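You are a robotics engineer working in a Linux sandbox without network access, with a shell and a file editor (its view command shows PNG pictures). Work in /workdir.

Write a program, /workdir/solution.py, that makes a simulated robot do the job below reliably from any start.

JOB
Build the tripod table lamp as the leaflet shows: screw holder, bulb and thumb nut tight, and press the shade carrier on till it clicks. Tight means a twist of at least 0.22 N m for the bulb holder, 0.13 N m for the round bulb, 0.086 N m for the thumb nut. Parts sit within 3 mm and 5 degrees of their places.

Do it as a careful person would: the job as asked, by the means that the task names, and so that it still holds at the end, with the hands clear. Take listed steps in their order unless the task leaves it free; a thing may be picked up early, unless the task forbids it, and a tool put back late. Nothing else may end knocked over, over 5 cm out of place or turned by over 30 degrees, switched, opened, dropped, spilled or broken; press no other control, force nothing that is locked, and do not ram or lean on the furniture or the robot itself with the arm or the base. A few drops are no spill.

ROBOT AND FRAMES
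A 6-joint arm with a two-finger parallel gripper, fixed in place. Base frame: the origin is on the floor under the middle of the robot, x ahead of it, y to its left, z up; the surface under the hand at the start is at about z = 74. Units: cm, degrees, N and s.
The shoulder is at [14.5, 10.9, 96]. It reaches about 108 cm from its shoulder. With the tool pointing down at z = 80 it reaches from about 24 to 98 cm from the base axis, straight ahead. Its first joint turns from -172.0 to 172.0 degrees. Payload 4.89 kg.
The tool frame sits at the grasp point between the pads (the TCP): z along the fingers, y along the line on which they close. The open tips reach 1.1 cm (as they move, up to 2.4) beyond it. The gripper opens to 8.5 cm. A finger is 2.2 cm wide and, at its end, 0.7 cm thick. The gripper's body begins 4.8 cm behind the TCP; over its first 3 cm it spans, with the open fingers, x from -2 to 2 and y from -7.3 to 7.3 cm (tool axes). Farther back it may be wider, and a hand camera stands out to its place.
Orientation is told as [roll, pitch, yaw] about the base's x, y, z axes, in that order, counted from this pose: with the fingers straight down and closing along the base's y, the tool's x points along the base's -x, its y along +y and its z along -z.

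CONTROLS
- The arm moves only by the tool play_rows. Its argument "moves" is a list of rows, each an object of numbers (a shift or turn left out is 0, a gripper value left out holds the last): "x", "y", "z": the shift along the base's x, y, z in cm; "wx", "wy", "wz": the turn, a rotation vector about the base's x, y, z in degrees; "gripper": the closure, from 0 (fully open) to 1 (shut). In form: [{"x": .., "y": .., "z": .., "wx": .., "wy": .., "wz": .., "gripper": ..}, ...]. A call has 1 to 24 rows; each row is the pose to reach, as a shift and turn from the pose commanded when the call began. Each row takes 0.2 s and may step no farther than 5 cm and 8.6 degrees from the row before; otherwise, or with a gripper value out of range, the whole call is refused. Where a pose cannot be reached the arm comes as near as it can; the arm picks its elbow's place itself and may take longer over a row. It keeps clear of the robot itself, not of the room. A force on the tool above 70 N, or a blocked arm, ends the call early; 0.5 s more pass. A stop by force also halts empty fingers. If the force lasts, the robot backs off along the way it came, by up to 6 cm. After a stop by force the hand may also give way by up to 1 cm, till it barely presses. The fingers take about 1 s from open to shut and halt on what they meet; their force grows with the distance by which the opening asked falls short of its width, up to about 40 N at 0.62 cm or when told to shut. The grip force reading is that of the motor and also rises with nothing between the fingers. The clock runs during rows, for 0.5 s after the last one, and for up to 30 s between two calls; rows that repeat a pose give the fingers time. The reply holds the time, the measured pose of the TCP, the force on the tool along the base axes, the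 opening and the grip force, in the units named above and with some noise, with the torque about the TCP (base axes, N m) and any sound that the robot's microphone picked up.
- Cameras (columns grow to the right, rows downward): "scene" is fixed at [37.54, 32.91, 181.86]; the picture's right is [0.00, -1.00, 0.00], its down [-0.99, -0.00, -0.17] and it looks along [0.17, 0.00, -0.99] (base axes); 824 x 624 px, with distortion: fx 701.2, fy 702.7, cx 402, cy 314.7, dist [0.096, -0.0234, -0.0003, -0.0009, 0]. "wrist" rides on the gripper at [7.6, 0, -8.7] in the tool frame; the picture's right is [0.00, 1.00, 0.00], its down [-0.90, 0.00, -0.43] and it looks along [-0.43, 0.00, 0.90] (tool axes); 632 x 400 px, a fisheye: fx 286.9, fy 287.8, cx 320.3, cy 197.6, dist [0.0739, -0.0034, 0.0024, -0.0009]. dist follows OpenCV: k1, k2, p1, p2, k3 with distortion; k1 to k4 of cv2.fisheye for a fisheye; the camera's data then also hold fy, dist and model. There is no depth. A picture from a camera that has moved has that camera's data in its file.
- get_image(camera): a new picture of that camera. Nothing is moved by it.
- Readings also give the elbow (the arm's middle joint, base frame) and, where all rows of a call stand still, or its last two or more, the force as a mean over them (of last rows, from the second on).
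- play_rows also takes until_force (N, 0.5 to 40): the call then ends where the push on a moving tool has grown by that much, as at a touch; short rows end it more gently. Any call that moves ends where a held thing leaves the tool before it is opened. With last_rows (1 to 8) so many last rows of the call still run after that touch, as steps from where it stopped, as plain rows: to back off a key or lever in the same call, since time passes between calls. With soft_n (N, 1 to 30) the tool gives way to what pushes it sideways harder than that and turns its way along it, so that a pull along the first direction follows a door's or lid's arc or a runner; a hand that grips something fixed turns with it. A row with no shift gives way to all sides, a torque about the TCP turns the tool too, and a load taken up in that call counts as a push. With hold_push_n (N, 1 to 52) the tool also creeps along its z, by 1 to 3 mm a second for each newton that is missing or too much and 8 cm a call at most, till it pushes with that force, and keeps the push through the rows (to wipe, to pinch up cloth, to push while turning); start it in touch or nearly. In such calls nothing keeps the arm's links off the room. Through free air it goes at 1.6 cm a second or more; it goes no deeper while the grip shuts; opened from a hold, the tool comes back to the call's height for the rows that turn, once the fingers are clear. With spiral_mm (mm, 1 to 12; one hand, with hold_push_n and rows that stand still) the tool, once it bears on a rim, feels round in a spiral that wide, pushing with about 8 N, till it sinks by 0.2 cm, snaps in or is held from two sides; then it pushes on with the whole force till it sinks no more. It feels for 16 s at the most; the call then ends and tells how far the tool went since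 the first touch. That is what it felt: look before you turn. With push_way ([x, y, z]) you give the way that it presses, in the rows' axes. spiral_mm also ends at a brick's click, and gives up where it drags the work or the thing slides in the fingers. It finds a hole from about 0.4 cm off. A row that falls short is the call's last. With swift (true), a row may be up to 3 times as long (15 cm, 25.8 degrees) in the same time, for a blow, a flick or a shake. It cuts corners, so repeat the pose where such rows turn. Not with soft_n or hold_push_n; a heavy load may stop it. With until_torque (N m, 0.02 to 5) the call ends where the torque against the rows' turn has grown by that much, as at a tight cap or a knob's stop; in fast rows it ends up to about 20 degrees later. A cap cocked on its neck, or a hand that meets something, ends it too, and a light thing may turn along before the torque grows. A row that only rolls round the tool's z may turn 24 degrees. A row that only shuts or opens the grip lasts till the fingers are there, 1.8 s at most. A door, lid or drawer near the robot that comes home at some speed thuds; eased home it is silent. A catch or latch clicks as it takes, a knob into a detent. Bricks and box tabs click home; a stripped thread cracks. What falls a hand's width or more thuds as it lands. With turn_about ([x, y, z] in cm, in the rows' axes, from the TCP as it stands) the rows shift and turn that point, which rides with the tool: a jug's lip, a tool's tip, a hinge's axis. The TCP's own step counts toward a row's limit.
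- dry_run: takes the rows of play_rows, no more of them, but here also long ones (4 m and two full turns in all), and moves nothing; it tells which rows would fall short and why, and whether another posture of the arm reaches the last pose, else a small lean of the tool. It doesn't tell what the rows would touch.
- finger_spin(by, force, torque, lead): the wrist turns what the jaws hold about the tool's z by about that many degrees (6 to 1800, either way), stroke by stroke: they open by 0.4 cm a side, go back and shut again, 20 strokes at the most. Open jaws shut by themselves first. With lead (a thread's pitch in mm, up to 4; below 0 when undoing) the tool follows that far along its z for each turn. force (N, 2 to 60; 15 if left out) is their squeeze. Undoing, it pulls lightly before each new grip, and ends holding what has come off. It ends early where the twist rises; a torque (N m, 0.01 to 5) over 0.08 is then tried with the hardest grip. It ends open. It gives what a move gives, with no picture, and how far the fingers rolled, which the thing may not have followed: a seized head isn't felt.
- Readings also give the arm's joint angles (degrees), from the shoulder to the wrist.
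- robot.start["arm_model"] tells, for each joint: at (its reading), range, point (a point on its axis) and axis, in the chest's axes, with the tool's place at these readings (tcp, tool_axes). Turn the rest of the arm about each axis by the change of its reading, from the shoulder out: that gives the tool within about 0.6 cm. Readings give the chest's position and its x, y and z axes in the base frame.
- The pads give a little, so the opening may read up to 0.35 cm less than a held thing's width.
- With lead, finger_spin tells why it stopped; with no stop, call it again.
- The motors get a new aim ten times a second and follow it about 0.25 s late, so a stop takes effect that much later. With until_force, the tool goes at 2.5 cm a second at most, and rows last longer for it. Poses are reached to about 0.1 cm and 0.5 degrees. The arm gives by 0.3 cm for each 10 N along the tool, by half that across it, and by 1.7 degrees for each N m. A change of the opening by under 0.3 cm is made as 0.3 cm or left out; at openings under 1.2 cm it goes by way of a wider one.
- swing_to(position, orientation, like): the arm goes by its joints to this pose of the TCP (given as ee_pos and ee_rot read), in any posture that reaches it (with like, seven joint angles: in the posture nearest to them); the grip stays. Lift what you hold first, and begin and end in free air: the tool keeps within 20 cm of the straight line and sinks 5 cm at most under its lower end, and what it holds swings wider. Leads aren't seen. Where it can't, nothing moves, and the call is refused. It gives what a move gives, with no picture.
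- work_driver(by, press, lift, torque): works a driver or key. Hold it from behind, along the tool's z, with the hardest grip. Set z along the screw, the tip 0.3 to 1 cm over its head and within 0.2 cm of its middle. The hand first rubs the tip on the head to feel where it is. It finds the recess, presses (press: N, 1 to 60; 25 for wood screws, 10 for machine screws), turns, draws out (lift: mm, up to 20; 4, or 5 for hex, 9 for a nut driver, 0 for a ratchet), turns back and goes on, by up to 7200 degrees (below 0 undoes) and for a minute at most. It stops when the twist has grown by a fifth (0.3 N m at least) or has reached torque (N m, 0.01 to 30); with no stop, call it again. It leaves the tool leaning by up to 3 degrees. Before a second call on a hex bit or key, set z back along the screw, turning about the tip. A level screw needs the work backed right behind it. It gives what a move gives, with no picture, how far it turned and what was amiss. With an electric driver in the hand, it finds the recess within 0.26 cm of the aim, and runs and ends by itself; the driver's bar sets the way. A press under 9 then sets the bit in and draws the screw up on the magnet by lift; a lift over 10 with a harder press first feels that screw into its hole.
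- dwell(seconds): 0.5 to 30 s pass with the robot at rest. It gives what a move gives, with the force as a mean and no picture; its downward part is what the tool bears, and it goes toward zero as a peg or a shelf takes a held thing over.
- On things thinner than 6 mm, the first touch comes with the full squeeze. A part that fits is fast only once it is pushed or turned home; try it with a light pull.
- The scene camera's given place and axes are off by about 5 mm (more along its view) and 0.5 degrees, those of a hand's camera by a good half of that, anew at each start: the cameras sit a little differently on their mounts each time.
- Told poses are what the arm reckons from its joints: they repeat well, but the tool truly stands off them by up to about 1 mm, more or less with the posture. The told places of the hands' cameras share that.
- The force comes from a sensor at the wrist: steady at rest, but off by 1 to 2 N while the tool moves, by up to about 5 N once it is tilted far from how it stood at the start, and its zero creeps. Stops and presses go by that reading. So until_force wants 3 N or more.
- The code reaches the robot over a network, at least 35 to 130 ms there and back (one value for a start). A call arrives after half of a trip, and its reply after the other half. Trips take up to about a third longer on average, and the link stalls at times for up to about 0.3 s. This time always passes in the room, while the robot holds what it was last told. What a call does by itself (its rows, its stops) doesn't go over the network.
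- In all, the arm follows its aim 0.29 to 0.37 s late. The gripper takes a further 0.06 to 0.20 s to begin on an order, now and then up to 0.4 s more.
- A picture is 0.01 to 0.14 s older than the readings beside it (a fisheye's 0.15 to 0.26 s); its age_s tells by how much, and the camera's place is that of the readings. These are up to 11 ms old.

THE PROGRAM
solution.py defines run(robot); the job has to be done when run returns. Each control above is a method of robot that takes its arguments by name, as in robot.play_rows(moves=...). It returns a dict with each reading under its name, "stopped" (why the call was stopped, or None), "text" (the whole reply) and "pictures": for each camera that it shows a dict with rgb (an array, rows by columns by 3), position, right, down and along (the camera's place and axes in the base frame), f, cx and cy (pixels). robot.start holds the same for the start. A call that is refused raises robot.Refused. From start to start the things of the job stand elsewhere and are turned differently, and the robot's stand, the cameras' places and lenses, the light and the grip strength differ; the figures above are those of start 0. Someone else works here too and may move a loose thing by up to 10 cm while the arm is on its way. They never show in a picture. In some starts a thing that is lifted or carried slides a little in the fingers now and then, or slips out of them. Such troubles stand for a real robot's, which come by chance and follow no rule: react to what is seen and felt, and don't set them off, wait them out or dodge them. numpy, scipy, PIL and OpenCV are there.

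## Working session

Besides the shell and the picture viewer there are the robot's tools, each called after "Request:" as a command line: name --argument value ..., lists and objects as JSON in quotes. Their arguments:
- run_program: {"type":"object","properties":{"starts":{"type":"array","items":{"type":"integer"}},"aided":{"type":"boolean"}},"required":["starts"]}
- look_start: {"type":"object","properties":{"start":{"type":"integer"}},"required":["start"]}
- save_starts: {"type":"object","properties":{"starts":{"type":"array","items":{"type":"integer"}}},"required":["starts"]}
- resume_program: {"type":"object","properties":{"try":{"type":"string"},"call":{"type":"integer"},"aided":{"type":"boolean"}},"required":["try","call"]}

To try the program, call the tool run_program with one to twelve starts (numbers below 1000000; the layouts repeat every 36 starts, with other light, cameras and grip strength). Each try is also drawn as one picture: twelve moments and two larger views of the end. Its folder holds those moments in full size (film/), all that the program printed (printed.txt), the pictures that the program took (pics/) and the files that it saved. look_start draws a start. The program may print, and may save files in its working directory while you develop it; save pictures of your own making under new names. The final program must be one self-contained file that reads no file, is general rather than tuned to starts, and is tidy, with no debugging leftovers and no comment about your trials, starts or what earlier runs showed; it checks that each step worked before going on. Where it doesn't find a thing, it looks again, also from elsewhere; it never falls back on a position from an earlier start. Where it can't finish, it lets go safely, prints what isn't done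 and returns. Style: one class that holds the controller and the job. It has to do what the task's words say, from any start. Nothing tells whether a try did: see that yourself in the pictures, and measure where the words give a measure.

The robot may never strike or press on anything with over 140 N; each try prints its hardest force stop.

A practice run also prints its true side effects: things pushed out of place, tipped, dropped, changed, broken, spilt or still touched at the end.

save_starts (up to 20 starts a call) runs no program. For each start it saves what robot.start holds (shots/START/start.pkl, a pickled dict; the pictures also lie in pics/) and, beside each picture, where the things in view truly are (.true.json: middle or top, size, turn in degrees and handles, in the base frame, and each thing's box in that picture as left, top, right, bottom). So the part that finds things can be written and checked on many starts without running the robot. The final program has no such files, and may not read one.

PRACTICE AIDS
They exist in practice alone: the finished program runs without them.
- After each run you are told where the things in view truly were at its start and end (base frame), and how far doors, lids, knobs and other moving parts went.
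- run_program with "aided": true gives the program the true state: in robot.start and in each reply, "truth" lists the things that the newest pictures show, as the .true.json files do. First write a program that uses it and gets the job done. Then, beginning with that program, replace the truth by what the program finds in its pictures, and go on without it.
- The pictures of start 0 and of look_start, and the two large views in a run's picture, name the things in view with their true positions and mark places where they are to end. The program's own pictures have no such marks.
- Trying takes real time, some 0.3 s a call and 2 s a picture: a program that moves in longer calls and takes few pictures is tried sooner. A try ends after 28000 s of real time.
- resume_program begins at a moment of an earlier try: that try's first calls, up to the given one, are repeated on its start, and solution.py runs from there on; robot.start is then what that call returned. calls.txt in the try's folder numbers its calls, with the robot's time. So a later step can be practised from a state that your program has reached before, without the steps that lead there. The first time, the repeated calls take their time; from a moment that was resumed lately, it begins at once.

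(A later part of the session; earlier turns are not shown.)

```bash
cd /workdir && wc -l src/*.py && cat mk.sh
```

```text
   102 src/a_base.py
   268 src/b_shapes.py
   448 src/c_vision.py
   161 src/d_arm.py
   169 src/e_grasps.py
   951 src/f_job.py
  2099 total
#!/bin/bash
# ./mk.sh [dev [extra files]] : builds solution.py
cd /workdir; S="src/a_base.py src/b_shapes.py src/c_vision.py src/d_arm.py src/e_grasps.py src/f_job.py"
if [ "$1" = dev ]; then shift; cat $S tmp/x_dev.py "$@" > solution.py; else cat $S > solution.py; fi
python3 -m py_compile solution.py && wc -l solution.py
```

```bash
cd /workdir && cat src/f_job.py
```

```text
# ---------------------------------------------------------------- the controller and the job

TABLE_LEVEL = 74.0
KIT = {"foot": 1, "shade": 1, "leg": 3, "hub": 1, "holder": 1, "stand": 1, "bulb": 1, "carrier": 1, "nut": 1}
STACK = ("hub", "holder", "bulb", "carrier", "shade", "nut")
ROW_KEYS = ("x", "y", "z", "wx", "wy", "wz")
BARE, SCANT, AMPLE = 0.15, 0.35, 1.5


class LampBuilder:
    """Drives the arm and builds the lamp. A step that fails raises RuntimeError and is tried again."""

    def __init__(self, robot):
        self.robot = robot
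        self.arm = arm_layout(robot.start)
        self.level = TABLE_LEVEL
        self.mount, self.calibrated, self.colour = frame(), False, None
        self.field = self.table = None
        self.things, self.built, self.barred, self.fallen = [], [], [], set()
        self.held = self.hold = self.doubted = None
        self.surveys = 0
        self.read(robot.start)

    # ------------------------------------------------------------ moving

    def read(self, reply):
        self.reply = reply
        self.tool = frame(Rotation.from_euler("xyz", reply["ee_rot"], degrees=True).as_matrix() @ TOOL_DOWN, reply["ee_pos"])
        self.joints = np.delete(reply["joint angles"], 2)
        self.gap = reply["finger_gap"]
        if self.held:
            self.put(self.held, self.tool @ inverse(self.hold["pose"]))

    def check_hold(self):
        if self.held and (self.gap < self.hold["empty"] or "left the tool" in (self.reply["stopped"] or "")):
            thing, self.held = self.held, None
            self.lose(thing, "slipped out of the fingers")

    def follow(self, poses, **options):
        """Plays tool poses in turn. Returns False if a touch that was asked for ended the move."""
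        poses = [pose for a, b in zip([self.tool] + poses, poses) for pose in straight(a, b, 4.5)]
        for first in range(0, len(poses), 23):
            batch = poses[first:first + 23]
            rows = [dict(zip(ROW_KEYS, map(float, difference(self.tool, pose)))) for pose in batch]
            self.read(self.robot.play_rows(moves=rows + rows[-1:], **options))
            self.check_hold()
            if self.reply["stopped"] and options:
                return False
            if self.reply["stopped"] or not alike(self.tool, batch[-1], 1.2, 4):
                raise RuntimeError(f"a move ended short ({self.reply['stopped'] or 'out of reach'})")
        return True

    def line(self, goal, step=2.0, **options):
        return self.follow(straight(self.tool, goal, step), **options)

    def settle(self, goal):
        """Goes to a near pose and corrects what is left over."""
        for _ in range(3):
            self.line(goal, 1.0)
            if alike(self.tool, goal, 0.04, 0.35):
                break

    def set_gap(self, gap):
        self.read(self.robot.play_rows(moves=[dict(gripper=float(np.clip(1 - gap / 8.5, 0, 1)))] * 2))

    def pause(self):
        self.read(self.robot.dwell(seconds=0.5))
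        self.check_hold()

    def go(self, goal):
        path = self.route(goal)
        if path is None:
            raise RuntimeError("no free way for the arm")
        self.follow(path)

    # ------------------------------------------------------------ planning

    def all(self, kind):
        return [thing for thing in self.things if thing["kind"] == kind]

    def one(self, kind):
        """A part of this kind, a loose one if there is any."""
        found = sorted(self.all(kind), key=self.is_built)
        if not found:
            raise RuntimeError(f"the {kind} wasn't found")
        return found[0]

    def is_built(self, thing):
        return any(thing is other for other in self.built)

    def others(self, *left_out):
        return [thing for thing in self.things if not any(thing is other for other in left_out)]

    def clearance(self, spheres, things):
        """Least distance of spheres from the room's obstacles and from these parts."""
        points, radii = spheres[:, :3], spheres[:, 3]
        least = 3.0
        if self.field is not None:
            cells = (points - [*AREA[0], self.level]).T
            least = min(least, (ndimage.map_coordinates(self.field, cells, order=1, mode="nearest") - radii).min())
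        for thing in things:
            least = min(least, (part_distance(thing, points, radii + least) - radii).min())
        return least

    def room_at(self, joints, gap, things, load=None, floor=0.1):
        """Clearance of the whole arm; below zero also if it comes too near itself, or nearer to the table than `floor`."""
        if joints is None:
            return -np.inf
        spheres, leeway = robot_spheres(self.arm, joints, gap, load)
        leeway = min(leeway, (spheres[:, 2] - spheres[:, 3]).min() - self.level - floor)
        return min(leeway if leeway < 0 else np.inf, self.clearance(spheres, things))

    def room(self, stations, things, floor=0.1):
        """Least clearance over tool poses, each with its opening."""
        joints = [arm_joints(self.arm, tool) for tool, _ in stations]
        least = -np.inf if any(q is None for q in joints) else np.inf
        for q, (_, gap) in zip(joints, stations):
            if least > 0:
                least = min(least, self.room_at(q, gap, things, floor=floor))
        return least

    def load(self):
        return placed_spheres(part(self.held["kind"], inverse(self.hold["pose"]))) if self.held else None

    def waypoints(self, goal):
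        """Poses by which a move may go: over and behind its two ends, and high over the table between them."""
        for end in (self.tool, goal):
            outward = heading(bearing(end[:3, 3] - self.arm["base"]))
            aside = np.cross(Z, outward)
            yield from (backed(end, 7), shifted(end, 5 * Z))
            for height, shift in itertools.product((12, 21.5, 28, 35, 42), (0 * Z, -9 * outward, -18 * outward, 7 * outward,
                                                                           10 * aside, -10 * aside)):
                if self.level + height > end[2, 3] - 6:
                    yield shifted(end, shift + Z * max(self.level + height - end[2, 3], 0))
        first, last = (bearing(end[:3, 3] - self.arm["base"]) for end in (self.tool, goal))
        for azimuth, radius, height in itertools.product(np.linspace(first, last, 3), (40, 52, 66), (34, 45)):
            yield self.lookout(azimuth, radius, 0, height)

    def route(self, goal):
        """Tool poses that lead to a goal over everything in the way, or None."""
        things, load = self.others(self.held), self.load()
        nodes = [self.joints] + [arm_joints(self.arm, pose) for pose in (goal, *self.waypoints(goal))]
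        if nodes[1] is None:
            return None
        nodes = np.array([q for q in nodes if q is not None])
        spots = np.array([arm_chain(self.arm, q)[0][:3, 3] for q in nodes])

        @remembered
        def room(q):
            return self.room_at(q, self.gap, things, load, 1.0)

        def surcharge(a, b):
            """Nothing for ample room all the way, much for scant room; near a tight end less is asked."""
            charge = 0
            for q in joint_steps(nodes[a], nodes[b])[::-1]:
                ranges = np.linalg.norm(spots[:2] - arm_chain(self.arm, q)[0][:3, 3], axis=1)
                ends = np.array([room(nodes[0]), room(nodes[1])])
                if room(q) < min(0.5, *(ends - 0.2 + (0.04 + np.clip(-0.15 * ends, 0, 0.25)) * ranges)):
                    return np.inf
                charge = max(charge, 100 * (min(AMPLE, *(ends + 0.12 * ranges)) - room(q)))
            return charge

        lengths = joint_distance(nodes, nodes[:, None]) + 12
        high = spots[:, 2] > self.level + (11 if self.held else 21)
        lengths[(cdist(spots[:, :2], spots[:, :2]) > 11) & ~np.outer(high, high)] = np.inf
        path = cheapest_path(lengths, surcharge)
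        if path is None:
            return None
        steps = [q for a, b in zip(path, path[1:]) for q in joint_steps(nodes[a], nodes[b])]
        return thinned(self.tool, [arm_chain(self.arm, q)[0] for q in steps[:-1]] + [goal])

    def pick_room(self, thing, hold, things, floor=0.1):
        tool = thing["pose"] @ hold["pose"]
        if any(alike(tool, barred, 0.8, 14) for barred in self.barred):
            return -np.inf
        room = self.room([(tool, hold["opening"]), (tool, hold["width"]), (backed(tool, 3), hold["opening"]),
                          (backed(tool, 6), hold["opening"]), (shifted(tool, 4 * Z), hold["width"])], things, floor)
        for gap in (hold["opening"], hold["width"] + 0.7) if room > 0 else ():
            hand = hand_spheres(round(gap, 1))
            if (shape_distance(SHAPES[thing["kind"]], apply(hold["pose"], hand[:, :3])) - hand[:, 3]).min() < 0.05:
                return -np.inf
        return room

    def plan(self, thing, holds, goals=(), lift=0, things=None, least=SCANT):
        """The best pair of a hold and one of the goals, as (hold, goal's index), or None."""
        things = [other for other in (self.things if things is None else things) if other is not thing]

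        @remembered
        def strain(tool):
            joints = arm_joints(self.arm, tool) if tool[2, 2] < 0.1 else None
            return np.inf if joints is None else (joints[5] / 250) ** 2 + max(30 - joints[2], 0) / 30

        @remembered
        def pick_room(i):
            return self.pick_room(thing, holds[i], things)

        @remembered
        def place_room(tool, over, width):
            return self.room([(tool, width + 0.8), (over, width), (backed(tool, 3), width + 0.8),
                              (backed(tool, 7), width + 0.8)], things)

        options = []
        for i, hold in enumerate(holds):
            cost = hold["cost"] + strain(thing["pose"] @ hold["pose"])
            if cost < np.inf:
                options += [(cost + strain(goal @ hold["pose"]), i, j) for j, goal in enumerate(goals)] or [(cost, i, None)]
        best, choice = -np.inf, None
        for cost, i, j in sorted(options, key=lambda option: option[0]):
            if 2 * AMPLE - cost <= best:
                break
            room = min(AMPLE, pick_room(i))
            if room > least and room + AMPLE - cost > best:
                there = AMPLE if j is None else min(AMPLE, place_room(
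                    goals[j] @ holds[i]["pose"], above(thing["kind"], goals[j], holds[i], lift), holds[i]["width"]))
                if there > least and room + there - cost > best:
                    best, choice = room + there - cost, (holds[i], j)
        return choice

    # ------------------------------------------------------------ looking

    def look(self):
        self.pause()
        view = make_view(self.robot.get_image(camera="wrist")["pictures"]["wrist"], self.tool, self.gap)
        aim(view, self.mount, 0.1 if self.calibrated else 0.8)
        if self.colour is not None:
            develop(view, self.colour)
        return view

    def lookout(self, azimuth, radius, roll, height=36):
        """A tool pose from which the camera overlooks the table."""
        return frame(leaning(azimuth, 6, roll), self.arm["base"] * [1, 1, 0] + heading(azimuth) * radius + Z * (self.level + height))

    def tour(self, poses):
        """Pictures from those of the poses that the arm can safely reach."""
        views = []
        for pose in poses:
            clear = self.room_at(arm_joints(self.arm, pose), self.gap, self.others(self.held), self.load()) > AMPLE
            path = self.route(pose) if clear else None
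            if path:
                self.follow(path)
                if not self.held and self.gap < 8 and self.room_at(self.joints, 8.5, self.things) > AMPLE:
                    self.set_gap(8.5)
                views.append(self.look())
                if self.held:
                    blot(views[-1], views[-1]["mask"], placed_spheres(self.held))
        return views

    def chart(self, views, guessed=()):
        heights, self.table = obstacle_heights(views, [*self.others(self.held), *guessed], self.level, self.arm["base"])
        self.field = distance_field(heights)

    def survey(self):
        """Looks over the table from near the robot and from farther out, finds the parts and charts the rest."""
        shift = (0, 6, -5, 3)[self.surveys % 4]
        self.surveys += 1
        views = self.tour([self.lookout(azimuth - abs(shift), 46, 4 * shift) for azimuth in (70, 45, 20, -5)])
        if self.colour is None and views:
            self.colour = table_colour(views, self.level)
            for view in views:
                develop(view, self.colour)
            self.chart(views)
        views += self.tour([self.lookout(azimuth + shift, 62 + shift, 80 * (-1) ** i, 34 + 4 * bool(self.built))
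                            for i, azimuth in enumerate(range(-10, 101, 12))])
        if len(views) < 3:
            raise RuntimeError("too few places to look from")
        if not self.calibrated:
            self.find_camera(views)
            self.chart(views)
            views += self.calibrate(views)
        self.find_parts(views)
        self.chart(views)

    def find_camera(self, views):
        """A first correction of the camera's mount from how the foot shows; finds the tall parts with it."""
        results = []
        for foot in proposals("foot", colour_slices(views, self.level), self.level, 4):
            for view in views:
                aim(view, self.mount, 0.8)
            near = best_views(foot, views, 10)
            if len(near) > 2:
                face_sockets(foot, near)
                change = adjust([foot], near, *resting_slack(foot), (1.5, 1.2, 0.8, 0.5, 0.3, 0.2), (), MOUNT_SLACK)
                results.append((score([foot], near), change, foot))
        merit, change, foot = max(results, key=lambda result: result[0], default=(0, None, None))
        if merit < SEEN:
            raise RuntimeError("the foot wasn't found")
        self.mount = self.mount @ change
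        for view in views:
            aim(view, self.mount, 0.4)
        self.things = [foot] + detect("shade", 1, views, colour_slices(views, self.level), self.level, [foot])

    def close_views(self, spot, ranges, ways):
        """Pictures of a spot with the hand rolled, tilted and turned aside in these ways, each from as near as is safe."""
        azimuth, views = bearing(spot - self.arm["base"]), []
        for roll, tilt, side in ways:
            rot = leaning(azimuth + side, tilt, roll)
            poses = [frame(rot, spot - rot @ (CAMERA_PLACE + unit([-0.25, 0, 0.97]) * far)) for far in ranges]
            views += self.tour([pose for pose in poses if self.room([(pose, self.gap)], self.others(self.held)) > 2.5][:1])
        return views

    def calibrate(self, views):
        """Corrects the camera's mount from close views of the foot, and returns those."""
        foot = self.one("foot")
        close = self.close_views(foot["pose"][:3, 3] + 4 * Z, (22, 26, 30, 35), (
< truncated lines 305-656 >
...lse if it met nothing."""
        goal, idle, last = shifted(self.tool, way), np.array(self.reply["wrist_force"]), None
        while not self.line(goal, 0.08, until_force=force):
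            if (idle - self.reply["wrist_force"]) @ unit(way) > 0.6 * force or last is not None and alike(last, self.tool, 0.1, 2):
                return True
            last = self.tool
        return (idle - self.reply["wrist_force"]) @ unit(way) > 0.6 * force

    def measure_base(self, base):
        """Takes a picture, which it returns, and measures in it where the part is that takes the next one."""
        view, root = self.look(), base if base["kind"] == "stand" else self.one("foot")
        seen = self.refit(root, [view], least=SEEN if base is root else GLIMPSED)
        if base["kind"] == "carrier":
            seen |= self.refit(base, [view], (base["pose"], (0.03, 0.03, 0, 0.6, 0.6, 3)))
        if base["kind"] == "shade":
            seen |= self.refit(base, [view], (base["pose"] @ frame(pos=Z * BOSS_TOP), (0.15, 0.15, 0, 0.7, 0.7, 3)))
        if not seen:
            raise RuntimeError(f"the {base['kind']} isn't where it was")
        return view

    def release(self, thing, place):
        """Opens the fingers, backs off and checks that the part has stayed in its place."""
        self.let_go(self.hold["width"] + (0.8 if thing["kind"] == "leg" else 1.5))
        thing["pose"] = place
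        seen = self.refit(thing, [self.look()], (frame(pos=centre(thing)), (0.15, 0.15, 0.05, 1, 1, 2)))
        thing["pose"] = place
        if not seen:
            self.doubted = thing
            raise RuntimeError(f"the {thing['kind']} doesn't show in its place")

    # ------------------------------------------------------------ the lamp's place

    def lamp_at(self, pose):
        """Copies of the foot and all that is built on it, with the foot at this pose."""
        foot = self.one("foot")
        return [part(thing["kind"], pose @ inverse(foot["pose"]) @ thing["pose"]) for thing in self.group(foot)]

    def move_foot(self, suits, yaws):
        """Sees to it that the foot stands at a pose that `suits` accepts."""
        foot = self.one("foot")
        for _ in range(3):
            if suits(foot["pose"]):
                return
            self.carry_foot(*self.foot_move(suits, yaws))
        raise RuntimeError("the foot doesn't come to stand right")

    def foot_move(self, suits, yaws):
        """The least move of the foot to a pose that suits, also if it turns out a little off: hold, pose and lift."""
        foot = self.one("foot")
        start, loose = foot["pose"], self.others(foot, *self.built)
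        plate = placed_spheres(foot)[placed_spheres(foot)[:, 2] < self.level + 2]
        ways = [spot - start[:3, 3] for spot in self.spots(start[:3, 3], 10.5, loose, (48, 80))]
        nudges = [2.5 * heading(azimuth) for azimuth in range(0, 360, 45)]
        ways += [way for way in nudges if self.clearance(plate + np.r_[way, 0], loose) > 0]
        options = []
        for way in [0 * Z, *ways]:
            sweep = np.vstack([plate + np.r_[step, 0] for step in np.linspace(0 * Z, way, 12)[1:]])
            rises = (rise for rise in (0, 2.7, 4.2, 6.2) if not way.any() or self.clearance(sweep + [0, 0, rise, 0], loose) > 0)
            for rise in itertools.islice(rises, 1):
                options += [(np.linalg.norm(way) / 8 + rise / 2 + abs(yaw) / 120, 1.8 + rise,
                             frame(turn(Z, yaw) @ start[:3, :3], start[:3, 3] + way)) for yaw in yaws]
        for offs in ((0, 6, -6), (0,)):
            for _, lift, pose in sorted(options, key=lambda option: option[0]):
                if all(suits(pose @ frame(turn(Z, off))) for off in offs):
                    holds = [hold for hold in grasps(foot, True)
                             if self.in_reach(shifted(start @ hold["pose"], lift * Z), shifted(pose @ hold["pose"], lift * Z))]
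                    choice = self.plan(foot, holds, [pose], lift, loose)
                    if choice:
                        return choice[0], pose, lift
        raise RuntimeError("there is no good place for the lamp")

    def in_reach(self, start, end):
        """Whether the tool can go straight from one pose to another without a jump of the arm."""
        joints = [arm_joints(self.arm, pose) for pose in [start] + straight(start, end, 3)]
        return all(q is not None for q in joints) and abs(np.diff(joints, axis=0)).max(initial=0) < 30

    def carry_foot(self, hold, pose, lift):
        """Lifts the foot by its rod, just clear of what is in the way, and sets it down at a pose."""
        foot = self.one("foot")
        try:
            self.pick(foot, hold, lift)
            self.line(shifted(pose @ self.hold["pose"], lift * Z), 1.5)
        finally:
            if self.held is foot:
                self.feel((pose[2, 3] - foot["pose"][2, 3] - 1.0) * Z, 11)
                self.let_go(hold["opening"])
            self.put(foot, frame(turn(Z, bearing(foot["pose"][:3, 0])), [*foot["pose"][:2, 3], pose[2, 3]]))
        if not self.find_turn(foot, [self.look()], 0.4):
            raise RuntimeError("the foot isn't where it was put")

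    def site_suits(self, pose):
        """Whether all remaining parts can be fetched and fitted with the foot at this pose."""
        spot = pose[:3, 3]
        if not 50 < np.linalg.norm((spot - self.arm["base"])[:2]) < 77:
            return False
        if self.clearance(np.array([[*(spot + Z * height), 10.5] for height in (20, 27, 34)]), []) < AMPLE:
            return False
        things, stages = self.others(self.one("foot"), *self.built) + self.lamp_at(pose), []
        for thing in map(self.one, STACK):
            if not self.is_built(thing):
                seat = SEATS[thing["kind"]]
                stages.append((thing, seat, things))
                base = next(other["pose"] for other in things if other["kind"] == seat.base)
                fitted = part(thing["kind"], base @ seat_poses(thing["kind"], seat)[0] @ frame(pos=-seat.travel * Z))
                things = [fitted if other is thing else other for other in things]
        return all(self.seat_plan(*stage) for stage in reversed(stages))

    # ------------------------------------------------------------ the steps

    def fit_leg(self, number):
        if len(self.built) >= number:
            return
        legs = [leg for leg in self.all("leg") if not self.is_built(leg)]
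        if not legs:
            raise RuntimeError("a leg wasn't found")
        leg = max(legs, key=lambda leg: (bool(leg.get("askew")), bool(self.plan(leg, grasps(leg, True)))))
        self.make_ready(leg)
        loose = self.others(self.one("foot"), *self.built)
        self.move_foot(lambda pose: self.seat_plan(leg, SEATS["leg"], loose + self.lamp_at(pose)), range(-160, 180, 20))
        place = self.insert(leg, SEATS["leg"])
        self.built.append(leg)
        self.release(leg, place)

    def choose_site(self):
        for kind in STACK:
            self.make_ready(self.one(kind))
        self.move_foot(self.site_suits, [0])

    def straighten(self, leg):
        """Pinches a standing leg's faces, which sets it upright in its socket, and pushes it home."""
        choice = self.plan(leg, standing_leg_grasps(leg), least=BARE)
        if not choice:
            raise RuntimeError("there is no room to straighten a leg")
        self.approach(leg, choice[0])
        self.grip(leg, choice[0]["width"])
        self.feel(-1.2 * Z, 7)
        self.let_go(2.6, 7)

    def fit(self, kind):
        thing = self.one(kind)
        if not self.is_built(thing):
            self.make_ready(thing)
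            for leg in self.all("leg") if kind == "hub" else ():
                self.straighten(leg)
            place = self.insert(thing, SEATS[kind])
            self.built.append(thing)
            if kind in THREADS:
                self.centre_on(thing, place)
            else:
                self.release(thing, place)
        elif kind in THREADS:
            choice = self.plan(thing, grasps(thing, True))
            if not choice:
                raise RuntimeError(f"there is no room to turn the {kind}")
            self.approach(thing, choice[0])
        if kind in THREADS:
            self.screw(thing)
        elif kind == "carrier":
            self.press(thing)

    def centre_on(self, thing, place):
        """Loosens the grip on a part that has just been set on, and puts the tool on that part's axis."""
        width, low = ROUND_GRIPS[thing["kind"]]
        tool = frame(leaning(bearing(-self.tool[:3, 0]), 0), thing["pose"][:3, 3] + Z * (low + finger_reach(width)))
        self.held, thing["pose"] = None, place
        self.set_gap(width + 1.0)
        self.settle(tool)

    def screw(self, thing):
        """Spins a part down its thread, then tightens it to its twist."""
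        kind = thing["kind"]
        pitch, seat = THREADS[kind][0], SEATS[kind]
        try:
            for _ in range(8):
                self.read(self.robot.finger_spin(by=1800, lead=pitch, torque=0.07, force=15))
                thing["turned"] = thing.get("turned", 0) + self.reply.get("fingers rolled", 0)
                stop = self.reply["stopped"]
                if stop and "twist" not in stop:
                    self.doubted = thing
                    raise RuntimeError(f"the {kind} doesn't screw on ({stop})")
                if stop and thing["turned"] / 360 * pitch / 10 > 0.8 * seat.travel:
                    break
            else:
                raise RuntimeError(f"the {kind} doesn't screw home")
            thing["pose"] = self.one(seat.base)["pose"] @ frame(pos=Z * (seat.height - seat.travel))
            self.tighten(thing)
            if kind == "nut":
                self.line_up(thing)
        finally:
            self.let_go(ROUND_GRIPS[kind][0] + 1.5)

    def twist_felt(self, readings):
        twists = []
        for _ in range(readings):
            self.pause()
            twists.append(self.reply["ft_torque"][2])
        return np.mean(twists)

    def take_turn(self, thing):
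        """Grips a screwed part anew with the wrist wound back and bears down on it; returns the idle twist."""
        width = ROUND_GRIPS[thing["kind"]][0]
        self.set_gap(width + 1.0)
        self.settle(frame(leaning(bearing(-self.tool[:3, 0]) + self.joints[5] + 60, 0), thing["grip"]))
        idle = self.twist_felt(5)
        self.grip(thing, width)
        self.line(shifted(self.tool, -THREADS[thing["kind"]][2] * Z))
        return idle

    def tighten(self, thing):
        """Turns a part in small steps till it bears its twist."""
        kind, thing["grip"] = thing["kind"], self.tool[:3, 3]
        tight = THREADS[kind][1]
        for _ in range(4):
            idle = self.take_turn(thing)
            while self.joints[5] < 60:
                felt = self.reply["ft_torque"][2] - idle
                if felt > tight and self.twist_felt(4) - idle > tight:
                    return
                self.line(self.tool @ frame(turn(Z, 2.5 if felt > 0.6 * tight and kind != "nut" else 5)))
        raise RuntimeError(f"the {kind} doesn't get tight")

    def line_up(self, nut):
        """Turns the tight nut on, which takes shade and carrier along, till the spokes stand between the legs."""
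        shade, foot = self.one("shade"), self.one("foot")
        for _ in range(8):
            if not self.find_turn(shade, [self.look()], 0.15):
                raise RuntimeError("the shade doesn't show")
            way = (bearing(shade["pose"][:3, 0]) - bearing(foot["pose"][:3, 0]) - SEAT_YAWS["shade"][0] + 3) % 120 - 3
            if way < 1.5:
                return
            if self.joints[5] + way > 75:
                self.take_turn(nut)
            way *= 0.85 if way > 10 else 1
            self.follow([self.tool @ frame(turn(Z, yaw)) for yaw in np.linspace(0, way, int(way / 3) + 2)[1:]])
            self.put(shade, shade["pose"] @ frame(turn(Z, -way)))
        raise RuntimeError("the shade doesn't line up with the legs")

    def press(self, carrier):
        """Presses on the carrier's saddle with both finger tips till it clicks."""
        self.set_gap(1.0)
        holds = [grasp(leaning(azimuth, 0), Z * (SADDLE_TOP + 0.3), 1.0) for azimuth in (0, 90, 180, 270)]
        choice = self.plan(carrier, holds)
        if not choice:
            raise RuntimeError("there is no room to press the carrier")
        tool = frame(turn(Z, bearing(carrier["pose"][:3, 0])), apply(carrier["pose"], Z * SADDLE_TOP)) @ shifted(choice[0]["pose"], -Z * SADDLE_TOP)
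        self.go(backed(tool, 5))
        self.line(tool, 0.5, until_force=5)
        idle, clicked = self.reply["wrist_force"][2], False
        while not clicked and self.reply["wrist_force"][2] - idle < 40 and self.tool[2, 3] > tool[2, 3] - 2.5:
            self.line(shifted(self.tool, -0.2 * Z))
            clicked = "snap" in str(self.reply.get("heard"))
        self.line(backed(tool, 5), 1.0)
        if not clicked:
            raise RuntimeError("the carrier doesn't click on")
        height = SEATS["carrier"].height - SEATS["carrier"].travel
        carrier["pose"] = frame(carrier["pose"][:3, :3], apply(self.one("holder")["pose"], height * Z))

    def rise(self):
        """Lifts the hand straight up, as far as there is room."""
        poses = straight(self.tool, shifted(self.tool, max(self.level + 30 - self.tool[2, 3], 0) * Z), 3)
        self.follow(list(itertools.takewhile(
            lambda pose: self.room_at(arm_joints(self.arm, pose), self.gap, self.others(self.held), self.load()) > 0, poses)))

    def attempt(self, step):
        """Runs a step; after a failure it looks over the table again, empties the hand and tries anew."""
        for tries in range(12):
            try:
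                if tries and step != self.survey:
                    self.rise()
                    self.survey()
                    self.put_back()
                step()
                return True
            except (RuntimeError, self.robot.Refused) as trouble:
                print(f"Trouble: {trouble}.")
        return False

    def withdraw(self):
        """Puts down what the hand holds and lifts it clear of the table."""
        self.put_back()
        self.go(self.lookout(bearing(self.tool[:3, 3] - self.arm["base"]), 48, 0, 38))

    def build(self):
        steps = [("finding the parts", self.survey), *((f"leg {n}", functools.partial(self.fit_leg, n)) for n in (1, 2, 3)),
                 ("placing the foot", self.choose_site), *((kind, functools.partial(self.fit, kind)) for kind in STACK)]
        while steps and self.attempt(steps[0][1]):
            steps.pop(0)
        try:
            self.withdraw()
        except (RuntimeError, self.robot.Refused) as trouble:
            print(f"Trouble: {trouble}.")
        print("Not done: " + ", ".join(name for name, _ in steps) + "." if steps else "The lamp is built.")


def run(robot):
    LampBuilder(robot).build()
```

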